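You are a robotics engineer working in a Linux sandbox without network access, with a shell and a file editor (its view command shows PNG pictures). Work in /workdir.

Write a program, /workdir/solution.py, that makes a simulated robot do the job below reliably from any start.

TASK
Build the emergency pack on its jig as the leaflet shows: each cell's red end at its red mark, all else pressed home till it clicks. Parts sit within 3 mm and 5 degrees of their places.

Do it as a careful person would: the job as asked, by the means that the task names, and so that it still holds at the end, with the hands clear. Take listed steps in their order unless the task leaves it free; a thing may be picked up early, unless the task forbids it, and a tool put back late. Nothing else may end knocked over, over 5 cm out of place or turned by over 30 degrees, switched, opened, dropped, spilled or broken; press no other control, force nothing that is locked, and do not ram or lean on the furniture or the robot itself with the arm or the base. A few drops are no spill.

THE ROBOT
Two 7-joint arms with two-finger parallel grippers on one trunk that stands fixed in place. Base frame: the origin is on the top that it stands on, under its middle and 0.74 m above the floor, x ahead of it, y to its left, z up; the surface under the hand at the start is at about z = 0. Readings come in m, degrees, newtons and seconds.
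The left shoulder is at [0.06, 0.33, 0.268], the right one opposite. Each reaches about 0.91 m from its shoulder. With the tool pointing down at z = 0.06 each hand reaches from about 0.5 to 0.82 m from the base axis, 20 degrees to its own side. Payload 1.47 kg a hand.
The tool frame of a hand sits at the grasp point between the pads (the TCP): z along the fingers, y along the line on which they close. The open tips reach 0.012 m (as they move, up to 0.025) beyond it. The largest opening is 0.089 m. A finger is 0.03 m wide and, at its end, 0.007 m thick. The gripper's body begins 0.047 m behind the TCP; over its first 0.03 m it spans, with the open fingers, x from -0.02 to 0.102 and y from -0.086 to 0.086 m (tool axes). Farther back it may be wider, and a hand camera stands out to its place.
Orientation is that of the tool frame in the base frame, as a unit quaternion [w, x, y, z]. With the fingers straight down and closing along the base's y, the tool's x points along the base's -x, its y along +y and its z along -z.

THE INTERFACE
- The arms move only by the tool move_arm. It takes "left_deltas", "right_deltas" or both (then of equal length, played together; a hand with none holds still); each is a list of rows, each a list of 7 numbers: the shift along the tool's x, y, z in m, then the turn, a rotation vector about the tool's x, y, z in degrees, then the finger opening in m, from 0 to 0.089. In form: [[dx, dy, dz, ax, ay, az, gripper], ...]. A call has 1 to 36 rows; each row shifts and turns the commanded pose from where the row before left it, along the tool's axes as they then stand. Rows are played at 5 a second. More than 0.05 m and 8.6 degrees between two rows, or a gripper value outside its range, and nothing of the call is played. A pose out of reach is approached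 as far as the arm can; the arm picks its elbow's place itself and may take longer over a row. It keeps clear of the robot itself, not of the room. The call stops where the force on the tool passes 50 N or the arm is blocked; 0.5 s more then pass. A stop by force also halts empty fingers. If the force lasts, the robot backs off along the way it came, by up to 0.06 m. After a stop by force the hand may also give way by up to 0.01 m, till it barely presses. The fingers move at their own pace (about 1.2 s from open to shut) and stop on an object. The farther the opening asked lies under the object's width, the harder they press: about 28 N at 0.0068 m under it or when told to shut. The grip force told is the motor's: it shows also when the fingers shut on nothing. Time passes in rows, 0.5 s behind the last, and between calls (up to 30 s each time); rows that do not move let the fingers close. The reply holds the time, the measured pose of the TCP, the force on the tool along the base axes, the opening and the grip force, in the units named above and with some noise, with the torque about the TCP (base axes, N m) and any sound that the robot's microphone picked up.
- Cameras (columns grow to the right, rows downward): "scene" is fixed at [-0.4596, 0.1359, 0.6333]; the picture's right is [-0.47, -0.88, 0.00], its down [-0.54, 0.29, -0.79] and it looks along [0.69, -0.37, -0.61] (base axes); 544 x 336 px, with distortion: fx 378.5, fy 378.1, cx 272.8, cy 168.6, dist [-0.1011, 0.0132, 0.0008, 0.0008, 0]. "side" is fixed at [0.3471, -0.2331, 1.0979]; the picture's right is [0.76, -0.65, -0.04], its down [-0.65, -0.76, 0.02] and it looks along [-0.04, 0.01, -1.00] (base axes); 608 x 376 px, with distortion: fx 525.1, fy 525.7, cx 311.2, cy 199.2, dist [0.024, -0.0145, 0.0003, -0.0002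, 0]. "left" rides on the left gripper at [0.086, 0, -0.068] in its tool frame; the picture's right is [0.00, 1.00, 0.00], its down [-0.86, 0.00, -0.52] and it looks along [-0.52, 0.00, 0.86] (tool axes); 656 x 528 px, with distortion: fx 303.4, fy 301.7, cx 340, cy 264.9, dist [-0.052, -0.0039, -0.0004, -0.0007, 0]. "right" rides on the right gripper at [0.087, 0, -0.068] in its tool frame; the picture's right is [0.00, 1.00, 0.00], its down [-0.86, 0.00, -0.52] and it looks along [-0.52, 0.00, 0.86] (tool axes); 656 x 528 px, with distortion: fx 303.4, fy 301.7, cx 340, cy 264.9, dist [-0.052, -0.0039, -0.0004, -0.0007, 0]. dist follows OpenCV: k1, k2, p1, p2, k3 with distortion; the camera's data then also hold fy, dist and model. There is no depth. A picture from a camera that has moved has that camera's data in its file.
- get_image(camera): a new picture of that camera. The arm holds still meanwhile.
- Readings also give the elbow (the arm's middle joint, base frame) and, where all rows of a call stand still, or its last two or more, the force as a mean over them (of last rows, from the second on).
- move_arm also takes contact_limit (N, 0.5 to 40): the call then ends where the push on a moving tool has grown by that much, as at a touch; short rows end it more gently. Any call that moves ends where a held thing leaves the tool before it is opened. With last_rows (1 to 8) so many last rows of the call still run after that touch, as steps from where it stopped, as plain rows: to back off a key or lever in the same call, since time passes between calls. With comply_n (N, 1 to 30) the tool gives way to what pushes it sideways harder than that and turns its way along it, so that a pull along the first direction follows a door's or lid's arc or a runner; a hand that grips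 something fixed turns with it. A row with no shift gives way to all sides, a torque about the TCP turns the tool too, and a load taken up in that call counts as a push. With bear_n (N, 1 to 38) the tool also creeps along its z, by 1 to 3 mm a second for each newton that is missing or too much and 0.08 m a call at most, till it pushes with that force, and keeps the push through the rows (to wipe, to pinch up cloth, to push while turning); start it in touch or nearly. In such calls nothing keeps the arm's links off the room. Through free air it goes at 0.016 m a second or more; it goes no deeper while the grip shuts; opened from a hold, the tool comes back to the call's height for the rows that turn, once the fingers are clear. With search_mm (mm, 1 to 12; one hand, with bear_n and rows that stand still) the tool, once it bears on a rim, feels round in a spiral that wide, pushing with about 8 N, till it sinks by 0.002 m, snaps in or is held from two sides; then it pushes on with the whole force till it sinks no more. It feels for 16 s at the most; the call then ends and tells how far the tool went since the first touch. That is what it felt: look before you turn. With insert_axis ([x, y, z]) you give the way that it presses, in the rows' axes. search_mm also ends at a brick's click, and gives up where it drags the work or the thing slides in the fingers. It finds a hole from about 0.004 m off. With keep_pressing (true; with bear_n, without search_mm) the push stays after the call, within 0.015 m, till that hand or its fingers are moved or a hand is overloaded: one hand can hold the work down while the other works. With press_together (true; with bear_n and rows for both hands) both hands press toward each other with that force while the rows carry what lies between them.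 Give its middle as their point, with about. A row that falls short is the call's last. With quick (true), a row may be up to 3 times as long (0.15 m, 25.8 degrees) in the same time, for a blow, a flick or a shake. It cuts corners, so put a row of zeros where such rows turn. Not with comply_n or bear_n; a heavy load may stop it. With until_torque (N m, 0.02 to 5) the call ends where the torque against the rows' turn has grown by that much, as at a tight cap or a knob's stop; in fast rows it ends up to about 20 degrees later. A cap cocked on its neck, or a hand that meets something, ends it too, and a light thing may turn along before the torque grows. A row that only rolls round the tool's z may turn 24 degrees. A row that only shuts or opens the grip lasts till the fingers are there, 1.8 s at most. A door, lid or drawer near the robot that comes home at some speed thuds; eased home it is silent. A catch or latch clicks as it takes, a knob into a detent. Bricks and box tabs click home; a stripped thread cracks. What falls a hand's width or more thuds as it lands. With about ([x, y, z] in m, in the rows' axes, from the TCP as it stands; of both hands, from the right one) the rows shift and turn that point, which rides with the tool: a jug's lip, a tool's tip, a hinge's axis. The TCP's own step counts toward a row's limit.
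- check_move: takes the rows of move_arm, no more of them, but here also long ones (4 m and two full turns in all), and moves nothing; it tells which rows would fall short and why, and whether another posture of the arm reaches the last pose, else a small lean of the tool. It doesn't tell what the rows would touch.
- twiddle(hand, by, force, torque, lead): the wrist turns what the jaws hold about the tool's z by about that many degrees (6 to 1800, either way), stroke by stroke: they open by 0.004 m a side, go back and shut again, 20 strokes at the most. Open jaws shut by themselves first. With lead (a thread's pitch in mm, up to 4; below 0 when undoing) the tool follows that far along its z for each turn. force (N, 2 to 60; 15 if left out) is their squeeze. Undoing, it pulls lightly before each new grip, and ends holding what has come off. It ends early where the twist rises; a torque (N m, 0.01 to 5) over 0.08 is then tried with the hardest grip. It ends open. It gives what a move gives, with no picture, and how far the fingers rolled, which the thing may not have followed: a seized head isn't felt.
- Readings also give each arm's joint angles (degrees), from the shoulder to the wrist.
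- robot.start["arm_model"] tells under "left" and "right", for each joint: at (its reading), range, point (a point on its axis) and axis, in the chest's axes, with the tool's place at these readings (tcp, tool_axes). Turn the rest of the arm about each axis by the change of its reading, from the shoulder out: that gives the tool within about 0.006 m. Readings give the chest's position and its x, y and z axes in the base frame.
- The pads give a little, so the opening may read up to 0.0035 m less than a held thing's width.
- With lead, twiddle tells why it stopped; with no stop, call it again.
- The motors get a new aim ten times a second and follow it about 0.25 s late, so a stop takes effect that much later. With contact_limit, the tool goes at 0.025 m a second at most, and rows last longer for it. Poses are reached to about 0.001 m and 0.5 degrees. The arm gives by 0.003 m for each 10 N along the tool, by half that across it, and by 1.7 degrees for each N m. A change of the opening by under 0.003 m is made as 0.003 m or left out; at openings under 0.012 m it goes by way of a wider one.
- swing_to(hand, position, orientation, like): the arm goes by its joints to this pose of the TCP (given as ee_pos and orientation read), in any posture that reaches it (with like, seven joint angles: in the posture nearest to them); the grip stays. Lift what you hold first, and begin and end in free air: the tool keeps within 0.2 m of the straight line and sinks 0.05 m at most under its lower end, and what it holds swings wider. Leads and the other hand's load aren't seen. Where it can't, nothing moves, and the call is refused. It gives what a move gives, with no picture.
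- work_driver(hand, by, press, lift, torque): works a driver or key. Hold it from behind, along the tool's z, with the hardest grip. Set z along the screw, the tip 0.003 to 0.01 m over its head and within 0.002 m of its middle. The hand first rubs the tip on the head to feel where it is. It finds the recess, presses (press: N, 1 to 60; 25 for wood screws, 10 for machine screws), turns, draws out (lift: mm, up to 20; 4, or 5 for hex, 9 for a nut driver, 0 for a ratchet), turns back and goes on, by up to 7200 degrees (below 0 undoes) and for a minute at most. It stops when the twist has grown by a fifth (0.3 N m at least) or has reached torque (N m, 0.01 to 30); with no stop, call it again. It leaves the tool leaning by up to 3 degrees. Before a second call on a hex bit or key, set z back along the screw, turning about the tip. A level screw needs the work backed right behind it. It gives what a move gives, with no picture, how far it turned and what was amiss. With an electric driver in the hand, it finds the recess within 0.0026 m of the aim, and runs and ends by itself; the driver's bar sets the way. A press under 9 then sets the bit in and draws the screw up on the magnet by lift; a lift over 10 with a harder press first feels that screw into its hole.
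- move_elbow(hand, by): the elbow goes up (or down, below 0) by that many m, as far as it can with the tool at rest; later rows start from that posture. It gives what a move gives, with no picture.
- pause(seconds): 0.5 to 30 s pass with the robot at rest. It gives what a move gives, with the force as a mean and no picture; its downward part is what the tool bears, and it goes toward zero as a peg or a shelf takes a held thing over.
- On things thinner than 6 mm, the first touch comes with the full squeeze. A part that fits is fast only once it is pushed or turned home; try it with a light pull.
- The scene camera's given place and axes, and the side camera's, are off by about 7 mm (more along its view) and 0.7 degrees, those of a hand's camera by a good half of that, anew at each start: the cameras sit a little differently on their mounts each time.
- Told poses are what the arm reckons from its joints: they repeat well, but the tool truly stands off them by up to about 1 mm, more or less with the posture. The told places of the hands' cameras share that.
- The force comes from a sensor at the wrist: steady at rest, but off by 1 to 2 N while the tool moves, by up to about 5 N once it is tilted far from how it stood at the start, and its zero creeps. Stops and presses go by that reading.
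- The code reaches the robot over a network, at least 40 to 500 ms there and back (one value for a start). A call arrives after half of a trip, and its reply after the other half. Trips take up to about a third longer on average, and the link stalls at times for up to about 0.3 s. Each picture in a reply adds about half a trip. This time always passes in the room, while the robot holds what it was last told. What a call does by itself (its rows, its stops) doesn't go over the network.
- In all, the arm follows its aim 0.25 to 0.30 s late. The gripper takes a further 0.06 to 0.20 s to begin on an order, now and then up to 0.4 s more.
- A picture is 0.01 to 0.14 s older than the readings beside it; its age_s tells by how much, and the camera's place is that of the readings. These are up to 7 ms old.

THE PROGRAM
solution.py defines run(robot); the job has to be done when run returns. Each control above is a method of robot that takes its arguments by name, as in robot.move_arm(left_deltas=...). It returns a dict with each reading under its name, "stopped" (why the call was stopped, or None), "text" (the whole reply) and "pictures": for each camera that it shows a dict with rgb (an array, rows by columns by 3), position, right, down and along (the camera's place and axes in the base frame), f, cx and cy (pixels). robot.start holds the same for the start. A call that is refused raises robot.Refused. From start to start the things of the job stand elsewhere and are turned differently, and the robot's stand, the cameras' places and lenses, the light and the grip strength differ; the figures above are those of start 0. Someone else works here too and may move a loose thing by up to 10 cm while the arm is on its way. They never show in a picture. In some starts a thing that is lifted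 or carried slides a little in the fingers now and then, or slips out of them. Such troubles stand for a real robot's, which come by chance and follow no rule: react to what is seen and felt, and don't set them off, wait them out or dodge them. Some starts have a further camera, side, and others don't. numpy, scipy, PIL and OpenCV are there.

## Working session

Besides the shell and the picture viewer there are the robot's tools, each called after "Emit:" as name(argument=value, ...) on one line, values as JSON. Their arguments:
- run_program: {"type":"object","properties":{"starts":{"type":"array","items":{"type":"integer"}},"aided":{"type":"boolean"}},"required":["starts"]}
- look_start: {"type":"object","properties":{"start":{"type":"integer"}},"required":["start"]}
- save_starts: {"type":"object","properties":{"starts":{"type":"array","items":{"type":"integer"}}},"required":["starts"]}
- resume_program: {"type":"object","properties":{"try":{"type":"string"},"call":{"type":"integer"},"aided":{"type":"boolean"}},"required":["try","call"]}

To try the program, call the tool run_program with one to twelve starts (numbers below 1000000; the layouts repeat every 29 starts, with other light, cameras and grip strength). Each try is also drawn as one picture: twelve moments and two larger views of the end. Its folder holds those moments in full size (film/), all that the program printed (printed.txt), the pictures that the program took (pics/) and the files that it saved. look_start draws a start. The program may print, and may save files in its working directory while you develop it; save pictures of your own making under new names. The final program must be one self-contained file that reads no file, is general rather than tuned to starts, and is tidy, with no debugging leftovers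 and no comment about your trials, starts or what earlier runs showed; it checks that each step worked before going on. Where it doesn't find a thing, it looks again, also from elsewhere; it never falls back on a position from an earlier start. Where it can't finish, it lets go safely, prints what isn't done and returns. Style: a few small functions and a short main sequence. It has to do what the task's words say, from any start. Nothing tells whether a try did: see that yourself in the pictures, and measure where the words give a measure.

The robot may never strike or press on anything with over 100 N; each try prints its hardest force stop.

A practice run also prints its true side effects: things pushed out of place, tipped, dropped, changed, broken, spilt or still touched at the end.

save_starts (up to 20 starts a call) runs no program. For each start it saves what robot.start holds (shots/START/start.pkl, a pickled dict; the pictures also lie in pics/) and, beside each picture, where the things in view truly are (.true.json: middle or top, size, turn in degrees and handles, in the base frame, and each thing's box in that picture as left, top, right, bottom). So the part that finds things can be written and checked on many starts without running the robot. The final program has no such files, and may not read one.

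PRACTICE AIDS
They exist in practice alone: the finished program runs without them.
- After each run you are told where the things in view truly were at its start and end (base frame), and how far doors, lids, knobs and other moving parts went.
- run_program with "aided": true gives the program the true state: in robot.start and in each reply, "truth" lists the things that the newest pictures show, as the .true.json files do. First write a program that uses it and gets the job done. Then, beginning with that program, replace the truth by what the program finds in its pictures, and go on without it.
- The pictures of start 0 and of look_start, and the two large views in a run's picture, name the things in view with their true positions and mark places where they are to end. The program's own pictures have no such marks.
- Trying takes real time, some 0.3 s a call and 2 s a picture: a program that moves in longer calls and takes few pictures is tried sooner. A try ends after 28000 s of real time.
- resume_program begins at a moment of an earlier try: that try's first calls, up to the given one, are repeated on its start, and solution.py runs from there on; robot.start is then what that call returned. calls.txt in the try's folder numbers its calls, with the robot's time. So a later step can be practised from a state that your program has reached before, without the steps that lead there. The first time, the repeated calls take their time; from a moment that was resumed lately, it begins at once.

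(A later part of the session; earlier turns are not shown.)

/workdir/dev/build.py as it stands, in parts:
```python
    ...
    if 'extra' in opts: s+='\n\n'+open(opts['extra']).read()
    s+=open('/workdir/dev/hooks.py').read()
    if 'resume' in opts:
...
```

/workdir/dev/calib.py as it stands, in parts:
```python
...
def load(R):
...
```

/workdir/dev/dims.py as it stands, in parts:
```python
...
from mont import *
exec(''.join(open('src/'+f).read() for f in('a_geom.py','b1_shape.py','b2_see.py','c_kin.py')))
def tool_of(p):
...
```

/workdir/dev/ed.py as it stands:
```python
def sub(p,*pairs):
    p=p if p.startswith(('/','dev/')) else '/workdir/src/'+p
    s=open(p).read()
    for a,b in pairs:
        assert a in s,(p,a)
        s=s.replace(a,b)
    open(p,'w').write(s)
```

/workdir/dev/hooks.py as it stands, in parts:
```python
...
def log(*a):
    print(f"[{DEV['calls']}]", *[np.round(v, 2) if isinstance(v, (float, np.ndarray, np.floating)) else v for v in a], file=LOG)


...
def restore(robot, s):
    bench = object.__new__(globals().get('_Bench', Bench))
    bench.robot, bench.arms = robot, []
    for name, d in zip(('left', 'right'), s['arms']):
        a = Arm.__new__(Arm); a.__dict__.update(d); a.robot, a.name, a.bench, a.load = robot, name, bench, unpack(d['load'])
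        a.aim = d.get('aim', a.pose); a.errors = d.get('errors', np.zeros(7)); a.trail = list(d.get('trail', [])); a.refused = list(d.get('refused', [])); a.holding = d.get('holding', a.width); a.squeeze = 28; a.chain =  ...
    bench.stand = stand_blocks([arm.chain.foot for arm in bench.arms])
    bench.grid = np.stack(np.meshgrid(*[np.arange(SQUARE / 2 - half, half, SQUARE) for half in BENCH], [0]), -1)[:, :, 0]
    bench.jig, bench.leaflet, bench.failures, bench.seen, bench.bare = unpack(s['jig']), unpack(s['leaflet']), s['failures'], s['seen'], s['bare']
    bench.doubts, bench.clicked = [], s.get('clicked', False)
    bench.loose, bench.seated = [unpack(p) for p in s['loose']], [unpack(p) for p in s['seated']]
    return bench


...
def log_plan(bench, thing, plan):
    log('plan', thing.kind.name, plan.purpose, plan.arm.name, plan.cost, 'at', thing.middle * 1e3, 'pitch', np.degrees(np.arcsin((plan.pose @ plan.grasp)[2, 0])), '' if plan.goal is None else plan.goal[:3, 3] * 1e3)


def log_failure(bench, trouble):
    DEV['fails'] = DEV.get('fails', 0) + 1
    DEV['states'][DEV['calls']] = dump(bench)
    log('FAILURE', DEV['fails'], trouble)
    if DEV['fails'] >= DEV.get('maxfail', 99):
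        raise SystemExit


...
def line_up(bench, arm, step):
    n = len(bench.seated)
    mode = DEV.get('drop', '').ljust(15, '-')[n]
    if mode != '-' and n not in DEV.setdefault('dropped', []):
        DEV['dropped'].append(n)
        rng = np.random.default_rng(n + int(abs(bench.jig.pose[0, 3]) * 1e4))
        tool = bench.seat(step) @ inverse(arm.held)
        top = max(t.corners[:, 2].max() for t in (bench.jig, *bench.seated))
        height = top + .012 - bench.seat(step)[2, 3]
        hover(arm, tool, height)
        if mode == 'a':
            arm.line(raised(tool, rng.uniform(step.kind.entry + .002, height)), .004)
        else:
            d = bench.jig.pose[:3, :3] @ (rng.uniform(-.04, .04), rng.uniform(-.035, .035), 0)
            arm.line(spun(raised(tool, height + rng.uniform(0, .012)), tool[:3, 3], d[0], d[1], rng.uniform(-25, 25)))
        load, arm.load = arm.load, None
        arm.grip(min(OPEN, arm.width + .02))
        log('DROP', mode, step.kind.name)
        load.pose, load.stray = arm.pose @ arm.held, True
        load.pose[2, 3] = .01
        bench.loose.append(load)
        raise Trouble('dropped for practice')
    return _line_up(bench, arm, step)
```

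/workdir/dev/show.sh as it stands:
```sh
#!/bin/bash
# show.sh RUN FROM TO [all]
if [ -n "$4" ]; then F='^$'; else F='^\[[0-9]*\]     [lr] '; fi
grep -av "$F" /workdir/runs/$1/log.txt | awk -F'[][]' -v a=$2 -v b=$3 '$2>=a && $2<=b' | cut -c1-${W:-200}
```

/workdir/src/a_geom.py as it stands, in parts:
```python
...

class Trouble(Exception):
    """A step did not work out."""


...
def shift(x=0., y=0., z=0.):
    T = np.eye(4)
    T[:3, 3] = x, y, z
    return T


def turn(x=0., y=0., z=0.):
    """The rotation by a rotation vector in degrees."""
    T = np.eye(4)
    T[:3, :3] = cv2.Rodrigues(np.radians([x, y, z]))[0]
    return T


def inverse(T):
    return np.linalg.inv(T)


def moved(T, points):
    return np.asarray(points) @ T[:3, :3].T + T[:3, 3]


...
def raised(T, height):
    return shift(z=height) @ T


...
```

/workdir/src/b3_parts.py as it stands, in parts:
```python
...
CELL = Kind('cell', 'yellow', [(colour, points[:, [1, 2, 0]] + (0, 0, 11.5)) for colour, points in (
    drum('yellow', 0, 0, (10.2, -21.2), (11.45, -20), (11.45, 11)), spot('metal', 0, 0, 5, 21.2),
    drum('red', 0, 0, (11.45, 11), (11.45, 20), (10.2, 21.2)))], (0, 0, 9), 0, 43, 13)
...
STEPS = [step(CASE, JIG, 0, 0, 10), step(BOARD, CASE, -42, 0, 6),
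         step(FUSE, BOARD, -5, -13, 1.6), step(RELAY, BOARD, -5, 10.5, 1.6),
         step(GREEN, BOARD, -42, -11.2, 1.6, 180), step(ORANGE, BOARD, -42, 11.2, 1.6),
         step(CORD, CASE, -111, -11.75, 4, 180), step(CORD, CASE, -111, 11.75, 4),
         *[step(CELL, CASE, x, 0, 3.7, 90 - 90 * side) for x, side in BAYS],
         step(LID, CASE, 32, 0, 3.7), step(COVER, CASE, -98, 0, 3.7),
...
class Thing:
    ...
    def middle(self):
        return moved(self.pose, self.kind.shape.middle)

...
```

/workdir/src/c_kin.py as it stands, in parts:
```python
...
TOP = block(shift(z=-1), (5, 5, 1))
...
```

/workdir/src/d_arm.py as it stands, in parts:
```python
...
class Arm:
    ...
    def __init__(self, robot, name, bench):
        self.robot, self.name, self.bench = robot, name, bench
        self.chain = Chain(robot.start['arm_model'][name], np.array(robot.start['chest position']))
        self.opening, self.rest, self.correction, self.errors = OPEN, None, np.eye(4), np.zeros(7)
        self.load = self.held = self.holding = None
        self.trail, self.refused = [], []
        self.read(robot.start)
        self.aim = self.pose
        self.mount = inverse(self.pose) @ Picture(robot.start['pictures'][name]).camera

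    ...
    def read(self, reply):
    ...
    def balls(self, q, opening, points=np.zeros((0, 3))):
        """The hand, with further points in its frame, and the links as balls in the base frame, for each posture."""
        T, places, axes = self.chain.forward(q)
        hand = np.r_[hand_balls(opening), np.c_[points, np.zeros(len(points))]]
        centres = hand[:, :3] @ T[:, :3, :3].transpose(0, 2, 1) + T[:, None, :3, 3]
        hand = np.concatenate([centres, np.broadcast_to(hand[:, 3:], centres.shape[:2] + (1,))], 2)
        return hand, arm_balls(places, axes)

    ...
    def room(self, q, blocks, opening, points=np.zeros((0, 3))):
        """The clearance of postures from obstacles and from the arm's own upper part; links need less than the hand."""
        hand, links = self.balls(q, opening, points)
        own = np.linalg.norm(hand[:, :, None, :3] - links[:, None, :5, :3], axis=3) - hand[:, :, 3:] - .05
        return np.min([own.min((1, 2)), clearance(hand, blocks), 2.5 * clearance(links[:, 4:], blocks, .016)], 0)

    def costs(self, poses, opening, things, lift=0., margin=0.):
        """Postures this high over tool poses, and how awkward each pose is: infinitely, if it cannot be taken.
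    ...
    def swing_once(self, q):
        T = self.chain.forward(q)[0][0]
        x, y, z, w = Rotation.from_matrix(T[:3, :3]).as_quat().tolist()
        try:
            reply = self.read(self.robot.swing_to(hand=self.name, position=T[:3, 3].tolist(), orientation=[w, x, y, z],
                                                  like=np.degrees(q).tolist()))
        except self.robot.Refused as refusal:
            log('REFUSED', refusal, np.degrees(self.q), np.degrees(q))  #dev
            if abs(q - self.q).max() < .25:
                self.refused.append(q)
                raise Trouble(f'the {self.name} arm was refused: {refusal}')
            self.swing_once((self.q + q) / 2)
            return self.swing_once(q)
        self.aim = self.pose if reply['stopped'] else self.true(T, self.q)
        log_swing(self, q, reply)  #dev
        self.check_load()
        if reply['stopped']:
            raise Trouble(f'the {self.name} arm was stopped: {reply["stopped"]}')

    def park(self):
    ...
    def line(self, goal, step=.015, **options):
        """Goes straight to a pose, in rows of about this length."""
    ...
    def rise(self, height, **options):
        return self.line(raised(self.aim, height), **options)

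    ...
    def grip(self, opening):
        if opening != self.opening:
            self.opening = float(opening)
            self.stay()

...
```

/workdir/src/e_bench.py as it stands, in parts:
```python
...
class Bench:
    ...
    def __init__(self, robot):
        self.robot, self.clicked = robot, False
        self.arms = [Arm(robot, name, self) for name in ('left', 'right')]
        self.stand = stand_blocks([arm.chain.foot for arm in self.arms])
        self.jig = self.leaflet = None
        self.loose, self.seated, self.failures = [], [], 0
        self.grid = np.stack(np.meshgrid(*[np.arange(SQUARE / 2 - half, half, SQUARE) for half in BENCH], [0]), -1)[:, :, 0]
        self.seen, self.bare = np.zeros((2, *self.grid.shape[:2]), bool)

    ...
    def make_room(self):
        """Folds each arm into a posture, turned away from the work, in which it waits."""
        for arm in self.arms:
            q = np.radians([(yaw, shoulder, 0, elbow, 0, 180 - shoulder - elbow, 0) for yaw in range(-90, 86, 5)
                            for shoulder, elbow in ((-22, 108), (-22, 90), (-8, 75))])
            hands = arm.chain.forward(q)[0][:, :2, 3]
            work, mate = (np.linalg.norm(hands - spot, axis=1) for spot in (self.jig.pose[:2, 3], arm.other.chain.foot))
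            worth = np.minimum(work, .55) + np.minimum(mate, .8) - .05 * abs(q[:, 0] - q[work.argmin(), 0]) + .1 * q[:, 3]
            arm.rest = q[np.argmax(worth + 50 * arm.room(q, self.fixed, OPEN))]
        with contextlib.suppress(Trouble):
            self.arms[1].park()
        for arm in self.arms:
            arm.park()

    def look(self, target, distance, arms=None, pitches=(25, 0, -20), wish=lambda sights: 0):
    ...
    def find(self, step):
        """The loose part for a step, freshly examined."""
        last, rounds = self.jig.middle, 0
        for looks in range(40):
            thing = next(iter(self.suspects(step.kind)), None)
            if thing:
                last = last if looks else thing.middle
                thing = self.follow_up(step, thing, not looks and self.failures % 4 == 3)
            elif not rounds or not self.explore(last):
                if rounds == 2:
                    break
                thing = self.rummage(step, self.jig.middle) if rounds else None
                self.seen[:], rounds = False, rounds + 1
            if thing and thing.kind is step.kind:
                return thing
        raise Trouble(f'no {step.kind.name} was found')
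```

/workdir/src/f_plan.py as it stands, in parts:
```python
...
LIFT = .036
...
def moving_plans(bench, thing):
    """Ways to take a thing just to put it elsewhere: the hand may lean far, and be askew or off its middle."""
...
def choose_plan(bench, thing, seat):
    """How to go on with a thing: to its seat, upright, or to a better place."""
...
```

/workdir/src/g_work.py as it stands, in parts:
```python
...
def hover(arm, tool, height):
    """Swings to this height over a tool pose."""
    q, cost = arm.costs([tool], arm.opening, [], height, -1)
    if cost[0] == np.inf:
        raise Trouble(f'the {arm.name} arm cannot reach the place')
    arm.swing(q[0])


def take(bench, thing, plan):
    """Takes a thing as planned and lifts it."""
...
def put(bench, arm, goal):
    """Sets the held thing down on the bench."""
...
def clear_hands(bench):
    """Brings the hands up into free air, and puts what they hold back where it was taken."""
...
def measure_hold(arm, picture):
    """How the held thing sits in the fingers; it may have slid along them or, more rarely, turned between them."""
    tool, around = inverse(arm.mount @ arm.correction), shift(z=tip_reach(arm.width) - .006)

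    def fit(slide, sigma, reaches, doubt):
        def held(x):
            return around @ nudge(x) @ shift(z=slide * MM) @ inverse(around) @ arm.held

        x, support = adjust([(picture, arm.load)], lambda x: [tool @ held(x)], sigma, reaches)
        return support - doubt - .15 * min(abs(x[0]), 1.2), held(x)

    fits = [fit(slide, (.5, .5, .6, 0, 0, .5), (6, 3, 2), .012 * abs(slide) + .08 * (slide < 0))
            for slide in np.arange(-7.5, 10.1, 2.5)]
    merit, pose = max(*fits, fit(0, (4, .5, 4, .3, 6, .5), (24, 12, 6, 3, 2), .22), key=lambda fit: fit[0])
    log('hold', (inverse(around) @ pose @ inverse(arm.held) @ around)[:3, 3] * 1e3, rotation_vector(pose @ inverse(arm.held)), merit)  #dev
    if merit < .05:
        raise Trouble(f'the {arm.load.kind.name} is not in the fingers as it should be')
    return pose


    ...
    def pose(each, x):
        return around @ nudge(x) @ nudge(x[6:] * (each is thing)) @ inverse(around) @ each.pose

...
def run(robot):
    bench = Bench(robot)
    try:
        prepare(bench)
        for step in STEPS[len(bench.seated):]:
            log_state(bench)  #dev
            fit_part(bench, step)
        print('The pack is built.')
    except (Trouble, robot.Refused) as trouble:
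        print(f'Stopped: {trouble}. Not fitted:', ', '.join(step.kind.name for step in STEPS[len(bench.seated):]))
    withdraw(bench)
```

```bash
cd /workdir; ./r <<'E'
from ed import *
sub('a_geom.py',('''class Trouble(Exception):
    """A step did not work out."""
''','''class Failure(Exception):
    """The job cannot go on."""


class Trouble(Failure):
    """A step did not work out, but may be tried again."""
'''))
sub('d_arm.py',('''        self.trail, self.refused = [], []
''','''        self.trail, self.refused, self.stops = [], [], 0
'''),('''            raise Trouble(f'the {self.name} arm was stopped: {reply["stopped"]}')
''','''            self.refused.append(q)
            self.stops += 1
            raise (Trouble if self.stops < 3 else Failure)(f'the {self.name} arm was stopped: {reply["stopped"]}')
'''))
sub('e_bench.py',('''        raise Trouble(f'no {step.kind.name} was found')
''','''        self.misses += 1
        raise (Trouble if self.misses < 4 else Failure)(f'no {step.kind.name} was found')
'''),('''self.loose, self.seated, self.failures = [], [], 0''','''self.loose, self.seated, self.failures, self.misses = [], [], 0, 0'''))
sub('g_work.py',('''    with contextlib.suppress(Trouble):
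        clear_hands(bench)
    for arm in bench.arms:
        with contextlib.suppress(Trouble):
''','''    with contextlib.suppress(Failure, bench.robot.Refused):
        clear_hands(bench)
    for arm in bench.arms:
        with contextlib.suppress(Failure, bench.robot.Refused):
'''),('''    except (Trouble, robot.Refused) as trouble:
        print(f'Stopped: {trouble}.''','''    except (Failure, robot.Refused) as failure:
        print(f'Stopped: {failure}.'''),
('height = top + .012 - bench','height = top + .018 - bench'),
('np.arange(-7.5, 10.1, 2.5)]','np.arange(-7.5, 11 if arm.load.kind.small else 18, 2.5)]'))
sub('dev/hooks.py',("a.squeeze = 28;","a.squeeze = 28; a.stops = 0;"),("bench.doubts, bench.clicked = [],","bench.misses, bench.clicked = 0,"))
E
cat > dev/x_wall.py <<'E'
def fit_part(bench, step):
    for y, off in ((-.1, .628), (-.27, .628)):
        step = STEPS[8]
        bench.loose = [t for t in bench.loose if t.kind is not CELL or t.middle[2] > .013]
        thing = bench.find(step)
        arm = bench.arms[1]
        plan = min((p for p in moving_plans(bench, thing) if p.arm is arm), key=lambda p: p.cost)
        take(bench, thing, plan)
        arm.rise(.04)
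        goals = [bench.jig.pose @ shift(off - .02, y, .0115) @ turn(z=s) @ turn(y=a) @ shift(z=-.0115) for s in (0, 180) for a in range(-90, 91, 5)]
        tools = np.array([g @ inverse(arm.held) for g in goals])
        cost = arm.costs(raised(tools, .008), arm.opening, [], LIFT, -1)[1]
        tool = tools[cost.argmin()]
        log('wall cost', cost.min())
        hover(arm, raised(tool, .008), LIFT)
        arm.line(raised(tool, .008), .004, contact_limit=5)
        way = bench.jig.pose[:3, 0]
        arm.line(shift(*way * .027) @ arm.aim, .001, contact_limit=3)
        arm.line(shift(*way * -.002) @ arm.aim)
        load, arm.load = arm.load, None
        load.pose = arm.pose @ arm.held
        arm.grip(.07)
        arm.line(shift(*way * -.05 + (0, 0, .08)) @ arm.aim)
        log('LEFT AT', moved(inverse(bench.jig.pose), load.middle) * 1e3)
        load.stray = True
        bench.loose.append(load)
        for _ in range(4):
            try:
                clear_hands(bench)
                thing = bench.find(step)
                log('FOUND', moved(inverse(bench.jig.pose), thing.middle) * 1e3)
                plan = choose_plan(bench, thing, bench.jig.pose @ STEPS[0].seat @ step.seat)
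                log_plan(bench, thing, plan)
                take(bench, thing, plan)
                put(bench, plan.arm, plan.goal if plan.goal is not None else thing.pose)
                clear_hands(bench)
                print('moved', plan.purpose)
                break
            except Trouble as trouble:
                print(trouble); bench.failures += 1; log_failure(bench, trouble)
    raise SystemExit
E
python3 dev/build.py extra=dev/x_wall.py
```

```text
2227 lines
```

Emit:
run_program(starts=[24,47], aided=true)

```text
start 24: the program ran to its end; ended at 179 s after 90 calls; force stops 0; side effects: none; picture: runs/036_start24/film.png
truly, at the start (base frame, m): white pack case middle [0.33, -0.27, 0.008], turned -37.0 degrees; charger board middle [0.206, 0.033, 0.01], turned 143.0 degrees; yellow cell middle [0.474, -0.388, 0.015], turned -39.0 degrees; yellow cell middle [0.511, -0.418, 0.015], turned -39.0 degrees; yellow cell middle [0.549, -0.448, 0.015], turned -39.0 degrees; blue relay middle [0.108, -0.054, 0.009], turned -24.0 degrees; red fuse middle [0.135, -0.138, 0.006], turned -67.0 degrees; orange mains terminal middle [0.074, -0.08, 0.007], turned 143.0 degrees; green lamp terminal middle [0.302, 0.077, 0.007], turned 80.0 degrees; cord grip middle [0.28, -0.336, 0.006], turned -109.0 degrees; cord grip middle [0.198, -0.148, 0.006], turned 30.0 degrees; long pack lid middle [0.632, -0.326, 0.015], turned -38.0 degrees; grey terminal cover middle [0.449, -0.574, 0.015], turned -16.0 degrees; red test button middle [0.446, -0.058, 0.007], turned -174.0 degrees; green charge lens middle [0.713, -0.266, 0.007], turned 177.0 degrees; emergency pack leaflet middle [0.603, -0.014, 0.133], turned -37.0 degrees
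truly, at the end (base frame, m): white pack case middle [0.33, -0.27, 0.008], turned -37.0 degrees; charger board middle [0.206, 0.033, 0.01], turned 143.0 degrees; yellow cell middle [0.474, -0.388, 0.015], turned -39.0 degrees; yellow cell middle [0.511, -0.418, 0.015], turned -39.0 degrees; yellow cell middle [0.805, -0.641, 0.012], turned 141.0 degrees; blue relay middle [0.108, -0.054, 0.009], turned -24.0 degrees; red fuse middle [0.135, -0.138, 0.006], turned -67.0 degrees; orange mains terminal middle [0.074, -0.08, 0.007], turned 143.0 degrees; green lamp terminal middle [0.302, 0.077, 0.007], turned 80.0 degrees; cord grip middle [0.28, -0.336, 0.006], turned -109.0 degrees; cord grip middle [0.198, -0.148, 0.006], turned 30.0 degrees; long pack lid middle [0.632, -0.326, 0.015], turned -38.0 degrees; grey terminal cover middle [0.449, -0.574, 0.015], turned -16.0 degrees; red test button middle [0.446, -0.058, 0.007], turned -174.0 degrees
Traceback (most recent call last):
  File "solution.py", line 2181, in run
    _run(Counted(robot))
    ~~~~^^^^^^^^^^^^^^^^
  File "solution.py", line 1976, in run
    fit_part(bench, step)
    ~~~~~~~~^^^^^^^^^^^^^
  File "solution.py", line 2012, in fit_part
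    thing = bench.find(step)
  File "solution.py", line 1522, in find
    thing = self.follow_up(step, thing, not looks and self.failures % 4 == 3)
  File "solution.py", line 1511, in follow_up
    return self.rummage(step, suspect.middle)
           ~~~~~~~~~~~~^^^^^^^^^^^^^^^^^^^^^^
  File "solution.py", line 1492, in rummage
    thing = locate(step.kind, pictures, self.seat(step))
                                        ~~~~~~~~~^^^^^^
  File "solution.py", line 1212, in seat
    return self.parent(step).pose @ step.seat
           ~~~~~~~~~~~^^^^^^
  File "solution.py", line 1209, in parent
    return next(thing for thing in (self.jig, *self.seated) if thing.kind is step.parent)
StopIteration

calls 90 t 178.7 cpu 42

start 47: the program ran to its end; ended at 92 s after 51 calls; force stops 1, the hardest at 152 N; side effects: none; picture: runs/036_start47/film.png
truly, at the start (base frame, m): white pack case middle [0.142, -0.131, 0.008], turned 64.0 degrees; charger board middle [0.33, 0.161, 0.01], turned -160.0 degrees; yellow cell middle [0.249, -0.372, 0.015], turned -91.0 degrees; yellow cell middle [0.248, -0.42, 0.015], turned -91.0 degrees; yellow cell middle [0.248, -0.468, 0.015], turned -91.0 degrees; blue relay middle [0.466, 0.002, 0.009], turned -83.0 degrees; red fuse middle [0.545, 0.08, 0.006], turned -86.0 degrees; orange mains terminal middle [0.109, 0.094, 0.007], turned -148.0 degrees; green lamp terminal middle [0.478, -0.089, 0.007], turned -54.0 degrees; cord grip middle [0.056, 0.132, 0.006], turned -22.0 degrees; cord grip middle [0.309, 0.079, 0.006], turned 45.0 degrees; long pack lid middle [0.364, -0.503, 0.015], turned 68.0 degrees; grey terminal cover middle [0.145, -0.437, 0.015], turned 47.0 degrees; red test button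 middle [0.521, -0.197, 0.007], turned 161.0 degrees; green charge lens middle [0.517, -0.09, 0.007], turned -6.0 degrees; emergency pack leaflet middle [0.653, -0.206, 0.133], turned -94.0 degrees
truly, at the end (base frame, m): white pack case middle [0.142, -0.131, 0.008], turned 64.0 degrees; charger board middle [0.33, 0.161, 0.01], turned -160.0 degrees; yellow cell middle [0.249, -0.372, 0.015], turned -91.0 degrees; yellow cell middle [0.248, -0.42, 0.015], turned -91.0 degrees; yellow cell middle [0.247, -0.468, 0.015], turned -91.0 degrees; blue relay middle [0.466, 0.002, 0.009], turned -83.0 degrees; red fuse middle [0.545, 0.08, 0.006], turned -86.0 degrees; orange mains terminal middle [0.109, 0.094, 0.007], turned -148.0 degrees; green lamp terminal middle [0.478, -0.089, 0.007], turned -54.0 degrees; cord grip middle [0.056, 0.132, 0.006], turned -22.0 degrees; cord grip middle [0.309, 0.079, 0.006], turned 45.0 degrees; long pack lid middle [0.364, -0.503, 0.015], turned 68.0 degrees; grey terminal cover middle [0.145, -0.437, 0.015], turned 47.0 degrees; red test button middle [0.521, -0.197, 0.007], turned 161.0 degrees; green charge lens middle [0.517, -0.09, 0.007], turned -6.0 degrees
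Stopped: the right arm was stopped: stopped (right hand): the force on the tool passed its limit at 152 N (the readings are from after the stop); the commanded pose is now the measured one. Not fitted: case, board, fuse, relay, green terminal, orange terminal, cord grip, cord grip, cell, cell, cell, lid, cover, lens, button
calls 51 t 92.3 cpu 12
```

```bash
cd /workdir; W=220 dev/show.sh 036_start47 0 60 all | grep -v things; tail -12 runs/036_start47/calls.txt; ls runs/036_start47/film
```

```text
[0] leaflet 1.28 [0.32, 1.26]
[26] calibrated [-2.58  0.49  0.    0.    0.    0.04] [-1.61  0.71 -9.59 -0.37  0.17 -0.   -0.   -0.01 -0.02 -0.02 -0.02 -0.03  0.  ] [-0.84 -1.94  4.59  0.23  0.06 -0.27  0.   -0.01 -0.05 -0.03  0.02 -0.03  0.  ] 0.93
[26] leaflet [   3.99  -11.06    0.   1000.  ] 0.51
[31] STATE 0 case t 56.3 cpu 10.29
[34]     r 1 [0. 0. 0.]  z 63.94 e [-0.1 -0.3 -0. ] F [-0.6  0.5  0.2] w 53.9 0.1 
[37] over cell [0.6  0.69] 0.64 [0.86]
[38]     r 1 [ 1.25  0.57 12.2 ]  z 54.52 e [-0.3  0.3  0.3] F [ 0.2 -0.4 -0.2] w 53.9 0.1 
[38] truth yellow cell [1.29 0.29 0.05] yaw -91.0 -90.44 tilt 9
[39]     r 6 [ 4.17 -0.   23.64] {'contact_limit': 6} z 31.5 e [ 0.1  0.1 -0.8] F [ 0.3 -0.4  0. ] w 53.9 0.1 
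[40]     r 1 [0. 0. 0.]  z 31.4 e [ 0.   0.3 -0.6] F [ 0.4 -0.5  0.2] w 42.9 27.2 
[41]     r 3 [ -6.25   0.   -35.45]  z 67.03 e [-0.2  0.1 -0.2] F [ 0.3 -0.5 -0.7] w 42.9 27.2 
[42]     r 3 [ -6.95   0.   -39.39]  z 106.66 e [-0.4  0.   0.2] F [ 0.3 -0.3 -0.6] w 42.9 27.6 
[42] wall cost 0.4
[43] SWING right [ -0.18 -24.08  -3.5    7.86  20.9  -20.94 -14.96] stopped (right hand): the force on the tool passed its limit at 152 N (the readings are from after the stop); the commanded pose is now the measured one
[46]     r 9 [ 5.52  0.32 32.77] {'contact_limit': 6} z 34.21 e [-0.3 -0.4  0.2] F [ 0.3 -0.2 -0.3] w 42.9 27.0 
[47]     r 8 [0.88 0.   4.92] {'contact_limit': 4} z 31.3 e [-0.1 -0.9 -1.9] F [-0.5  0.   3. ] w 42.9 27.4 
[48]     r 1 [0. 0. 0.]  z 30.0 e [-0.1 -0.6 -0.6] F [0. 0. 0.] w 52.8 0.1 
[49]     r 3 [ -6.42   0.04 -35.42]  z 65.43 e [0.2 0.2 0.5] F [ 0.4 -0.2 -0.2] w 52.8 0.0 
[51] END t 92.3 cpu 12.28
40 70.6 s move_arm
41 71.8 s move_arm
42 73.0 s move_arm
43 76.5 s swing_to
44 78.2 s swing_to
45 81.7 s swing_to
46 84.2 s move_arm
47 86.5 s move_arm
48 87.7 s move_arm
49 88.9 s move_arm
50 90.0 s swing_to
51 92.3 s swing_to
00_0s.png
01_7s.png
02_22s.png
03_28s.png
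04_34s.png
05_42s.png
06_56s.png
07_62s.png
08_69s.png
09_77s.png
10_88s.png
11_92s.png
```

View /workdir/runs/036_start47/film.png

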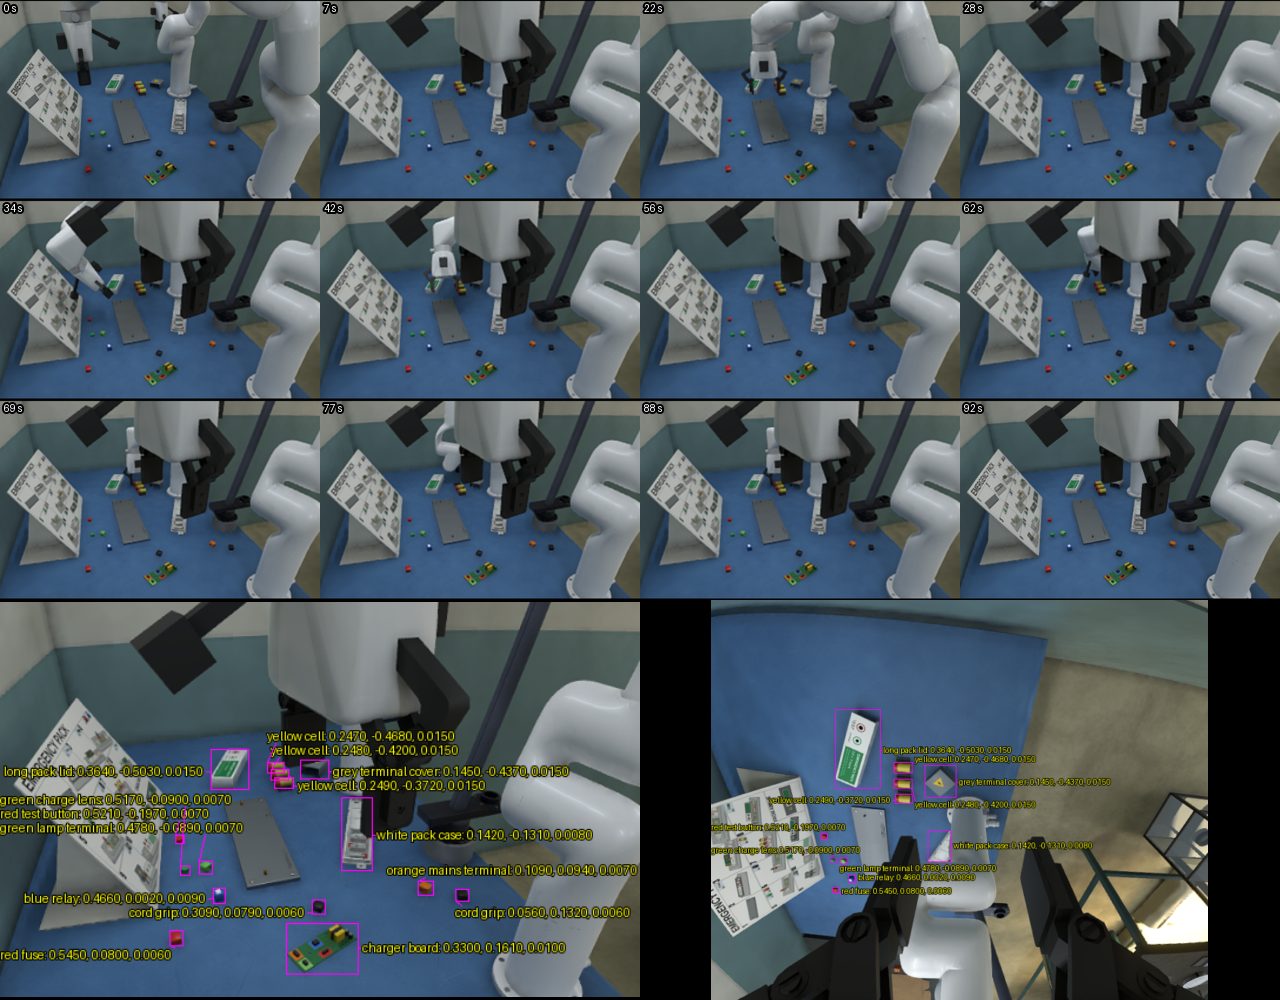

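```bash
cd /workdir; cat > dev/x_probe.py <<'E'
def fit_part(bench, step):
    s = bench.robot.start
    print(s['text'][:1200])
    arm = bench.arms[1]; arm.read(s)
    hand, links = arm.balls(arm.q, .043)
    J = inverse(bench.jig.pose)
    for b in (hand[0], links[0]):
        p = moved(J, b[:, :3]); i = np.argmax(p[:, 0] + b[:, 3]); print(i, len(b), p[i], b[i, 3])
    print(J @ arm.pose)
    raise SystemExit
E
python3 - <<'E'
import pickle
D=pickle.load(open('/workdir/runs/036_start47/dev.pkl','rb')); print(D['states'].keys())
E
python3 dev/build.py extra=dev/x_probe.py resume=036_start47:37
```

```text
dict_keys([31])
2198 lines
```

Emit:
resume_program(try="036_start47", call=43, aided=true)

```text
start 47: the program ran to its end; ended at 77 s after 0 calls; force stops 1, the hardest at 152 N; side effects: ep cell2 is still touched; picture: runs/037_start47/film.png
truly, at the start (base frame, m): white pack case middle [0.142, -0.131, 0.008], turned 64.0 degrees; charger board middle [0.33, 0.161, 0.01], turned -160.0 degrees; yellow cell middle [0.249, -0.372, 0.015], turned -91.0 degrees; yellow cell middle [0.248, -0.42, 0.015], turned -91.0 degrees; yellow cell middle [0.248, -0.468, 0.015], turned -91.0 degrees; blue relay middle [0.466, 0.002, 0.009], turned -83.0 degrees; red fuse middle [0.545, 0.08, 0.006], turned -86.0 degrees; orange mains terminal middle [0.109, 0.094, 0.007], turned -148.0 degrees; green lamp terminal middle [0.478, -0.089, 0.007], turned -54.0 degrees; cord grip middle [0.056, 0.132, 0.006], turned -22.0 degrees; cord grip middle [0.309, 0.079, 0.006], turned 45.0 degrees; long pack lid middle [0.364, -0.503, 0.015], turned 68.0 degrees; grey terminal cover middle [0.145, -0.437, 0.015], turned 47.0 degrees; red test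 button middle [0.521, -0.197, 0.007], turned 161.0 degrees; green charge lens middle [0.517, -0.09, 0.007], turned -6.0 degrees; emergency pack leaflet middle [0.653, -0.206, 0.133], turned -94.0 degrees
truly, at the end (base frame, m): white pack case middle [0.142, -0.131, 0.008], turned 64.0 degrees; charger board middle [0.33, 0.161, 0.01], turned -160.0 degrees; yellow cell middle [0.249, -0.372, 0.015], turned -91.0 degrees; yellow cell middle [0.248, -0.42, 0.015], turned -91.0 degrees; yellow cell middle [0.152, -0.75, 0.102], turned 63.0 degrees; blue relay middle [0.466, 0.002, 0.009], turned -83.0 degrees; red fuse middle [0.545, 0.08, 0.006], turned -86.0 degrees; orange mains terminal middle [0.109, 0.094, 0.007], turned -148.0 degrees; green lamp terminal middle [0.478, -0.089, 0.007], turned -54.0 degrees; cord grip middle [0.056, 0.132, 0.006], turned -22.0 degrees; cord grip middle [0.309, 0.079, 0.006], turned 45.0 degrees; long pack lid middle [0.364, -0.503, 0.015], turned 68.0 degrees; grey terminal cover middle [0.145, -0.437, 0.015], turned 47.0 degrees; red test button middle [0.521, -0.197, 0.007], turned 161.0 degrees; green charge lens middle [0.517, -0.09, 0.007], turned -6.0 degrees
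time_s: 76.5
left_ee_pos: [0.406, 0.3908, 0.4137]
left_orientation: [0.001, 0.996, 0.088, 0.0]
left_ft_force: [-0.2, 0.2, 0.1]
left_moment: [0.0, -0.02, 0.0]
left_opening: 0.0887
left_grasp_force: 0.1
left_joint angles: [-9.6, -22.0, -0.4, 108.0, 0.0, 94.0, 0.2]
left_elbow: [-0.0, 0.3198, 0.5591]
right_ee_pos: [0.1591, -0.7352, 0.1038]
right_orientation: [0.359, 0.616, 0.379, -0.59]
right_ft_force: [-8.0, -3.6, 33.9]
right_moment: [1.84, -0.88, 0.34]
right_opening: 0.0429
right_grasp_force: 27.1
right_joint angles: [-37.0, 21.6, -5.2, 151.6, -104.2, 83.8, -6.4]
right_elbow: [0.1818, -0.4279, 0.5211]
chest position: [0.0, -0.0, 0.2679]
chest axes: [[1.0, 0.0001, -0.0003], [-0.0001, 1.0, 0.0], [0.0003, 0.0, 1.0]]
stops so far: 1, the hardest at 152 N
stopped (right hand): the force on the tool passed its limit at 152 N (the readings are from after the stop); the commanded pose is now the measured one
2 78 [ 0.60932155 -0.17720933  0.11757379] 0.0
13 15 [ 0.37275762 -0.05295933  0.1953609 ] 0.056
[[-0.04338809  0.4382526   0.89780406  0.57549234]
 [ 0.01642048  0.89884176 -0.43796559 -0.19235077]
 [-0.99892334 -0.00426012 -0.04619535  0.10390692]
 [ 0.          0.          0.          1.        ]]
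calls 37 t 0.0 cpu 0
```

```bash
cd /workdir; ./r <<'E'
from ed import *
sub('g_work.py',('''    if cost[0] == np.inf:
        raise Trouble(f'the {arm.name} arm cannot reach''','''    if cost[0] == np.inf or arm.room(q, [TOP], arm.opening)[0] < .01:
        raise Trouble(f'the {arm.name} arm cannot reach'''))
sub('dev/x_wall.py',('[], LIFT, -1)[1]','[], LIFT)[1] + 9 * (tools[:, 2, 2] > -.45)'),('''def fit_part(bench, step):
''','''def fit_part(bench, step):
    bench.seat = lambda step: bench.jig.pose @ STEPS[0].seat @ step.seat
'''),('way * .027','way * .03'))
E
python3 dev/build.py extra=dev/x_wall.py; W=200 dev/show.sh 036_start24 70 90 all | grep -v things
```

```text
2228 lines
[71] over cell [0.52 0.53] 0.73 [0.93]
[72]     r 1 [ 0.5   0.12 11.92]  z 53.02 e [-0.3  0.3 -0.4] F [ 0.6 -0.4  0.4] w 54.0 0.1 
[72] truth yellow cell [0.57 0.21 0.05] yaw -39.0 -38.61 tilt 9
[73]     r 7 [ 0. -0. 24.] {'contact_limit': 6} z 28.83 e [-0.3  0.2 -0.2] F [ 0.5 -0.5  0.4] w 54.0 0.0 
[74]     r 1 [0. 0. 0.]  z 28.93 e [-0.3  0.2 -0.3] F [ 0.6 -0.6  0.6] w 42.8 26.3 
[75]     r 3 [ -0.   0. -36.]  z 65.12 e [ 0.   0.2 -0.5] F [ 0.6 -0.8 -0.2] w 42.8 27.1 
[76]     r 3 [ -0.   0. -40.]  z 104.82 e [ 0.2  0.4 -0.2] F [ 0.6 -0.7 -0.2] w 42.8 26.8 
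[76] wall cost 0.5
[78]     r 9 [23.02  0.25 27.53] {'contact_limit': 5} z 29.88 e [0.3 0.  0.4] F [ 0.3 -0.6  0. ] w 42.8 26.2 
[79]     r 28 [-20.69   0.04  17.34] {'contact_limit': 3} z 29.89 e [ 5.6  0.1 -4. ] F [-0.2 -0.4  0.2] w 42.8 27.5 stopped in row 24 (right hand): touch
[80]     r 1 [ 1.54  0.   -1.28]  z 29.49 e [ 0.6 -0.8  0. ] F [ 0.3 -0.7 -0.2] w 42.8 26.9 
[81]     r 1 [0. 0. 0.]  z 29.59 e [ 0.5 -0.7  0. ] F [ 0.2 -0.7  0.1] w 70.0 0.0 
[82]     r 7 [-12.7   -0.45 -93.48]  z 109.49 e [ 0.7 -0.2 -0. ] F [ 0.6 -0.6  0.1] w 70.0 0.1 
[82] LEFT AT [ 625.63 -100.75   18.56]
[83]     r 1 [0. 0. 0.]  z 109.39 e [ 0.7 -0.4  0.1] F [ 0.4 -0.8  0.2] w 88.8 0.1 
[90] Traceback (most recent call last):
[90] END t 178.7 cpu 41.72
```

Emit:
run_program(starts=[24,47], aided=true)

```text
start 24: the program ran to its end; ended at 285 s after 156 calls; force stops 0; side effects: none; picture: runs/038_start24/film.png
truly, at the start (base frame, m): white pack case middle [0.33, -0.27, 0.008], turned -37.0 degrees; charger board middle [0.206, 0.033, 0.01], turned 143.0 degrees; yellow cell middle [0.474, -0.388, 0.015], turned -39.0 degrees; yellow cell middle [0.511, -0.418, 0.015], turned -39.0 degrees; yellow cell middle [0.549, -0.448, 0.015], turned -39.0 degrees; blue relay middle [0.108, -0.054, 0.009], turned -24.0 degrees; red fuse middle [0.135, -0.138, 0.006], turned -67.0 degrees; orange mains terminal middle [0.074, -0.08, 0.007], turned 143.0 degrees; green lamp terminal middle [0.302, 0.077, 0.007], turned 80.0 degrees; cord grip middle [0.28, -0.336, 0.006], turned -109.0 degrees; cord grip middle [0.198, -0.148, 0.006], turned 30.0 degrees; long pack lid middle [0.632, -0.326, 0.015], turned -38.0 degrees; grey terminal cover middle [0.449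, -0.574, 0.015], turned -16.0 degrees; red test button middle [0.446, -0.058, 0.007], turned -174.0 degrees; green charge lens middle [0.713, -0.266, 0.007], turned 177.0 degrees; emergency pack leaflet middle [0.603, -0.014, 0.133], turned -37.0 degrees
truly, at the end (base frame, m): white pack case middle [0.33, -0.27, 0.008], turned -37.0 degrees; charger board middle [0.206, 0.033, 0.01], turned 143.0 degrees; yellow cell middle [0.698, -0.773, 0.011], turned -39.0 degrees; yellow cell middle [0.511, -0.418, 0.015], turned -39.0 degrees; yellow cell middle [0.807, -0.642, 0.012], turned 141.0 degrees; blue relay middle [0.108, -0.054, 0.009], turned -24.0 degrees; red fuse middle [0.135, -0.138, 0.006], turned -67.0 degrees; orange mains terminal middle [0.074, -0.08, 0.007], turned 143.0 degrees; green lamp terminal middle [0.302, 0.077, 0.007], turned 80.0 degrees; cord grip middle [0.28, -0.336, 0.006], turned -109.0 degrees; cord grip middle [0.198, -0.148, 0.006], turned 30.0 degrees; long pack lid middle [0.632, -0.326, 0.015], turned -38.0 degrees; grey terminal cover middle [0.449, -0.574, 0.015], turned -16.0 degrees; red test button middle [0.446, -0.058, 0.007], turned -174.0 degrees
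moved seat
moved seat
calls 156 t 284.5 cpu 45

start 47: the program ran to its end; ended at 75 s after 43 calls; force stops 0; side effects: none; picture: runs/038_start47/film.png
truly, at the start (base frame, m): white pack case middle [0.142, -0.131, 0.008], turned 64.0 degrees; charger board middle [0.33, 0.161, 0.01], turned -160.0 degrees; yellow cell middle [0.249, -0.372, 0.015], turned -91.0 degrees; yellow cell middle [0.248, -0.42, 0.015], turned -91.0 degrees; yellow cell middle [0.248, -0.468, 0.015], turned -91.0 degrees; blue relay middle [0.466, 0.002, 0.009], turned -83.0 degrees; red fuse middle [0.545, 0.08, 0.006], turned -86.0 degrees; orange mains terminal middle [0.109, 0.094, 0.007], turned -148.0 degrees; green lamp terminal middle [0.478, -0.089, 0.007], turned -54.0 degrees; cord grip middle [0.056, 0.132, 0.006], turned -22.0 degrees; cord grip middle [0.309, 0.079, 0.006], turned 45.0 degrees; long pack lid middle [0.364, -0.503, 0.015], turned 68.0 degrees; grey terminal cover middle [0.145, -0.437, 0.015], turned 47.0 degrees; red test button middle [0.521, -0.197, 0.007], turned 161.0 degrees; green charge lens middle [0.517, -0.09, 0.007], turned -6.0 degrees; emergency pack leaflet middle [0.653, -0.206, 0.133], turned -94.0 degrees
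truly, at the end (base frame, m): white pack case middle [0.142, -0.131, 0.008], turned 64.0 degrees; charger board middle [0.33, 0.161, 0.01], turned -160.0 degrees; yellow cell middle [0.249, -0.372, 0.015], turned -91.0 degrees; yellow cell middle [0.248, -0.42, 0.015], turned -91.0 degrees; yellow cell middle [0.248, -0.468, 0.015], turned -91.0 degrees; blue relay middle [0.466, 0.002, 0.009], turned -83.0 degrees; red fuse middle [0.545, 0.08, 0.006], turned -86.0 degrees; orange mains terminal middle [0.109, 0.094, 0.007], turned -148.0 degrees; green lamp terminal middle [0.478, -0.089, 0.007], turned -54.0 degrees; cord grip middle [0.056, 0.132, 0.006], turned -22.0 degrees; cord grip middle [0.309, 0.079, 0.006], turned 45.0 degrees; long pack lid middle [0.364, -0.503, 0.015], turned 68.0 degrees; grey terminal cover middle [0.145, -0.437, 0.015], turned 47.0 degrees; red test button middle [0.521, -0.197, 0.007], turned 161.0 degrees; green charge lens middle [0.517, -0.09, 0.007], turned -6.0 degrees
Stopped: the fingers did not close on the cell. Not fitted: case, board, fuse, relay, green terminal, orange terminal, cord grip, cord grip, cell, cell, cell, lid, cover, lens, button
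calls 43 t 74.8 cpu 13
```

```bash
cd /workdir; W=200 dev/show.sh 038_start24 76 160 all | grep -v -E 'things|stray'; W=200 dev/show.sh 038_start47 30 60 all | grep -v -E 'things|stray'
```

```text
[76]     r 3 [ -0.  -0. -40.]  z 105.44 e [ 0.2  0.1 -0.8] F [ 0.6 -0.6 -0.3] w 42.8 27.5 
[76] wall cost 0.48
[78]     r 9 [23.06  0.35 27.51] {'contact_limit': 5} z 29.2 e [ 0.5 -0.7  0.7] F [ 0.2 -0.9 -0.2] w 42.8 26.7 
[79]     r 31 [-23.     0.02  19.26] {'contact_limit': 3} z 28.9 e [ 8.  -0.7 -5.2] F [-1.3 -0.5 -0.8] w 42.8 27.1 stopped in row 24 (right hand): touch
[80]     r 1 [ 1.53 -0.   -1.29]  z 29.8 e [-0.7  0.2 -0.6] F [ 0.4 -0.8 -0.5] w 42.8 27.5 
[81]     r 1 [0. 0. 0.]  z 29.7 e [-0.6  0.2 -0.5] F [ 0.4 -0.9 -0.1] w 70.0 0.1 
[82]     r 7 [-13.18  -0.15 -93.41]  z 109.3 e [-0.4  1.2 -0.2] F [ 0.3 -0.9 -0.1] w 70.0 0.1 
[82] LEFT AT [ 626.76 -100.5    19.29]
[83]     r 1 [0. 0. 0.]  z 109.4 e [-0.7  1.  -0. ] F [ 0.3 -0.8  0.2] w 88.8 0.0 
[90] located cell [ 805.4  -641.25    9.81] from seat [593.46 -99.75 -15.39] [  -0.03    2.28 -178.52] 1.33 False
[90] truth yellow cell [-1.4   0.25  2.19] yaw 141.0 142.8 tilt 29
[94] FOUND [626.83 -99.57  11.45]
[94] plan cell seat right 3.47 at [ 805.02 -640.31   11.45] pitch -42.0 
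[96]     r 1 [0. 0. 0.]  z 89.71 e [ 0.1  0.3 -0.1] F [ 0.1 -0.8  0.3] w 54.8 0.0 
[99] over cell [0.39 0.04] 0.87 [0.71]
[100]     r 1 [ 8.08 -0.11  8.74]  z 53.9 e [-0.4  0.7 -0.3] F [ 0.2 -0.5  0.1] w 54.8 0.0 
[100] truth yellow cell [-0.68 -0.48  0.55] yaw 141.0 141.52 tilt 29
[101]     r 6 [16.06 -0.   17.84] {'contact_limit': 6} z 29.4 e [-0.5  0.3  0.4] F [ 0.2 -0.7  0.4] w 54.8 0.1 
[102]     r 1 [0. 0. 0.]  z 29.6 e [-0.5  0.   0.2] F [ 0.2 -0.5  0.4] w 42.8 27.2 
[103]     r 3 [-24.09   0.   -26.75]  z 65.2 e [-0.  -0.1  0.3] F [ 0.1 -0.9 -0.3] w 42.8 26.7 
[105]     r 9 [22.04  0.17 24.43] {'contact_limit': 6} z 33.1 e [-0.5  0.  -0.2] F [ 0.2 -0.8 -0.1] w 42.8 27.1 
[106]     r 8 [ 3.35 -0.02  3.71] {'contact_limit': 4} z 29.8 e [-1.9  0.1 -1.2] F [ 0.2 -0.5  1.9] w 42.8 27.5 
[107]     r 1 [0. 0. 0.]  z 27.2 e [-0.1  0.   0.6] F [ 0.5 -0.5  0.5] w 52.8 0.1 
[108]     r 3 [-24.19   0.01 -26.66]  z 64.8 e [-1.2 -0.7 -1. ] F [ 0.1 -0.8  0.2] w 52.8 0.0 
[109]     r 3 [-23.66   0.01 -26.07] {'contact_limit': 15} z 99.8 e [-1.1 -0.5 -0.9] F [ 0.2 -0.7  0.2] w 52.8 0.1 
[111]     r 1 [0. 0. 0.]  z 136.4 e [-0.1  0.1 -0.2] F [ 0.3 -0.7  0. ] w 88.8 0.2 
[114]     r 1 [0. 0. 0.]  z 63.96 e [-0.2  0.2 -0.1] F [ 0.3 -0.7  0.1] w 54.0 0.1 
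[117] over cell [0.95 0.07] 0.75 [0.9]
[118]     r 1 [-0.64 -0.89 11.94]  z 52.95 e [ 0.1  0.1 -0.3] F [ 0.7 -0.5  0.1] w 54.0 0.0 
[118] truth yellow cell [0.54 0.29 0.05] yaw -39.0 -38.63 tilt 9
[119]     r 7 [ 0. -0. 24.] {'contact_limit': 6} z 29.05 e [ 0.4 -0.4 -0.4] F [ 0.4 -0.3  0.4] w 54.0 0.0 
[120]     r 1 [0. 0. 0.]  z 28.85 e [ 0.2 -0.3 -0.2] F [0.6 0.  0.6] w 42.8 27.4 
[121]     r 3 [ -0.   0. -36.]  z 65.44 e [-0.2 -0.  -0.8] F [ 0.9 -0.2 -0.2] w 42.8 26.7 
[122]     r 3 [ -0.   0. -40.]  z 105.34 e [-0.   0.1 -0.7] F [ 0.9 -0.3 -0.2] w 42.8 27.3 
[122] wall cost 0.47
[124]     r 9 [-29.4   -0.22  20.61] {'contact_limit': 5} z 27.51 e [-0.1  0.   0.1] F [ 0.2 -0.8 -0.1] w 42.8 27.4 
[125]     r 30 [17.19 -0.06 24.58] {'contact_limit': 3} z 27.9 e [-4.6  0.4 -7.2] F [-0.3 -0.4 -0.2] w 42.8 26.8 stopped in row 24 (right hand): touch
[126]     r 1 [-1.15  0.   -1.64]  z 27.7 e [ 0.  -0.5  0.4] F [ 0.3 -0.5 -0.3] w 42.8 27.3 
[127]     r 1 [0. 0. 0.]  z 27.7 e [-0.  -0.4  0.3] F [ 0.4 -0.6  0.1] w 70.0 0.1 
[128]     r 7 [ 36.78   0.27 -86.87]  z 108.31 e [ 0.3 -0.1 -0.3] F [ 0.2 -0.8  0.1] w 70.0 0.1 
[128] LEFT AT [ 627.81 -269.93   19.58]
[129]     r 1 [0. 0. 0.]  z 108.21 e [ 0.3 -0.1 -0.1] F [ 0.4 -0.8  0.3] w 88.8 0.1 
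[136] located cell [ 696.94 -773.04   10.49] from seat [ 591.09 -271.26  -14.7 ] [-2.54  0.06 -2.8 ] 1.32 False
[136] truth yellow cell [0.06 1.04 1.51] yaw -39.0 -41.47 tilt 77
[139] FOUND [ 625.23 -269.68   11.45]
[139] plan cell seat right 3.44 at [ 697.5  -772.14   11.45] pitch -42.0 
[141]     r 1 [0. 0. 0.]  z 91.31 e [ 0.1  0.3 -0.3] F [ 0.5 -0.2  0.4] w 54.8 0.1 
[146] over cell [0.46 0.23] 0.74 [0.72]
[147]     r 1 [ 8.04 -0.11  8.77]  z 53.0 e [0.4 0.6 0.1] F [ 0.5 -0.4 -0.1] w 54.8 0.1 
[147] truth yellow cell [-0.13  0.36  0.55] yaw -39.0 -39.31 tilt 77
[148]     r 6 [16.06  0.   17.84] {'contact_limit': 6} z 29.69 e [-0.4 -0.2 -0.1] F [ 0.3 -0.1  0.3] w 54.8 0.1 
[149]     r 1 [0. 0. 0.]  z 29.59 e [-0.2 -0.5 -0.1] F [ 0.1 -0.3  0.6] w 42.8 26.8 
[150]     r 3 [-24.09  -0.   -26.75]  z 64.6 e [ 0.5 -0.7  0.6] F [ 0.7 -0.3 -0.2] w 42.8 26.2 
[152]     r 9 [22.03  0.18 24.43] {'contact_limit': 6} z 32.99 e [-0.5 -0.7 -0.1] F [ 0.7 -0.3 -0.1] w 42.8 26.9 
[153]     r 8 [ 3.35 -0.01  3.71] {'contact_limit': 4} z 29.59 e [-1.9 -0.  -1. ] F [ 0.2 -0.2  2. ] w 42.8 26.6 
[154]     r 1 [0. 0. 0.]  z 28.19 e [-0.9  0.  -0. ] F [ 0.5 -0.4  0.2] w 52.8 0.1 
[155]     r 3 [-24.15   0.06 -26.7 ]  z 64.6 e [-0.3  0.5 -0.3] F [ 0.4 -0.2  0.2] w 52.8 0.1 
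[156]     r 3 [-23.75   0.06 -26.26] {'contact_limit': 15} z 99.1 e [ 0.7 -0.6  0. ] F [ 0.3 -0.1  0.1] w 52.8 0.1 
[156] END t 284.5 cpu 44.63
[31] STATE 0 case t 54.6 cpu 11.41
[34]     r 1 [0. 0. 0.]  z 63.71 e [-0.  -0.   0.1] F [-0.6  0.1  0. ] w 35.1 0.0 
[37] over cell [0.5  0.01] 0.73 [0.98]
[38]     r 1 [ 2.45 -0.38 11.83]  z 55.98 e [ 0.1 -0.3 -0.2] F [0.  0.2 0.2] w 35.1 0.1 
[38] truth yellow cell [0.76 0.11 0.05] yaw -91.0 -91.21 tilt 9
[39]     r 6 [ 4.17  0.   23.64] {'contact_limit': 6} z 32.58 e [ 0.4  0.1 -0.9] F [0. 0. 0.] w 35.1 0.1 
[40]     r 1 [0. 0. 0.]  z 32.58 e [ 0.6  1.6 -0.9] F [-1.2 -4.2 -0.1] w 30.4 27.3 
[41]     r 1 [0. 0. 0.]  z 32.48 e [ 0.5  1.7 -0.8] F [ 0.2  0.1 -0.1] w 35.1 0.1 
[42]     r 5 [-11.72  -0.   -66.49] {'contact_limit': 15} z 99.47 e [ 0.7 -0.6 -0.3] F [ 0.1  0.  -0.1] w 35.1 0.1 
[43] END t 74.8 cpu 13.44
```

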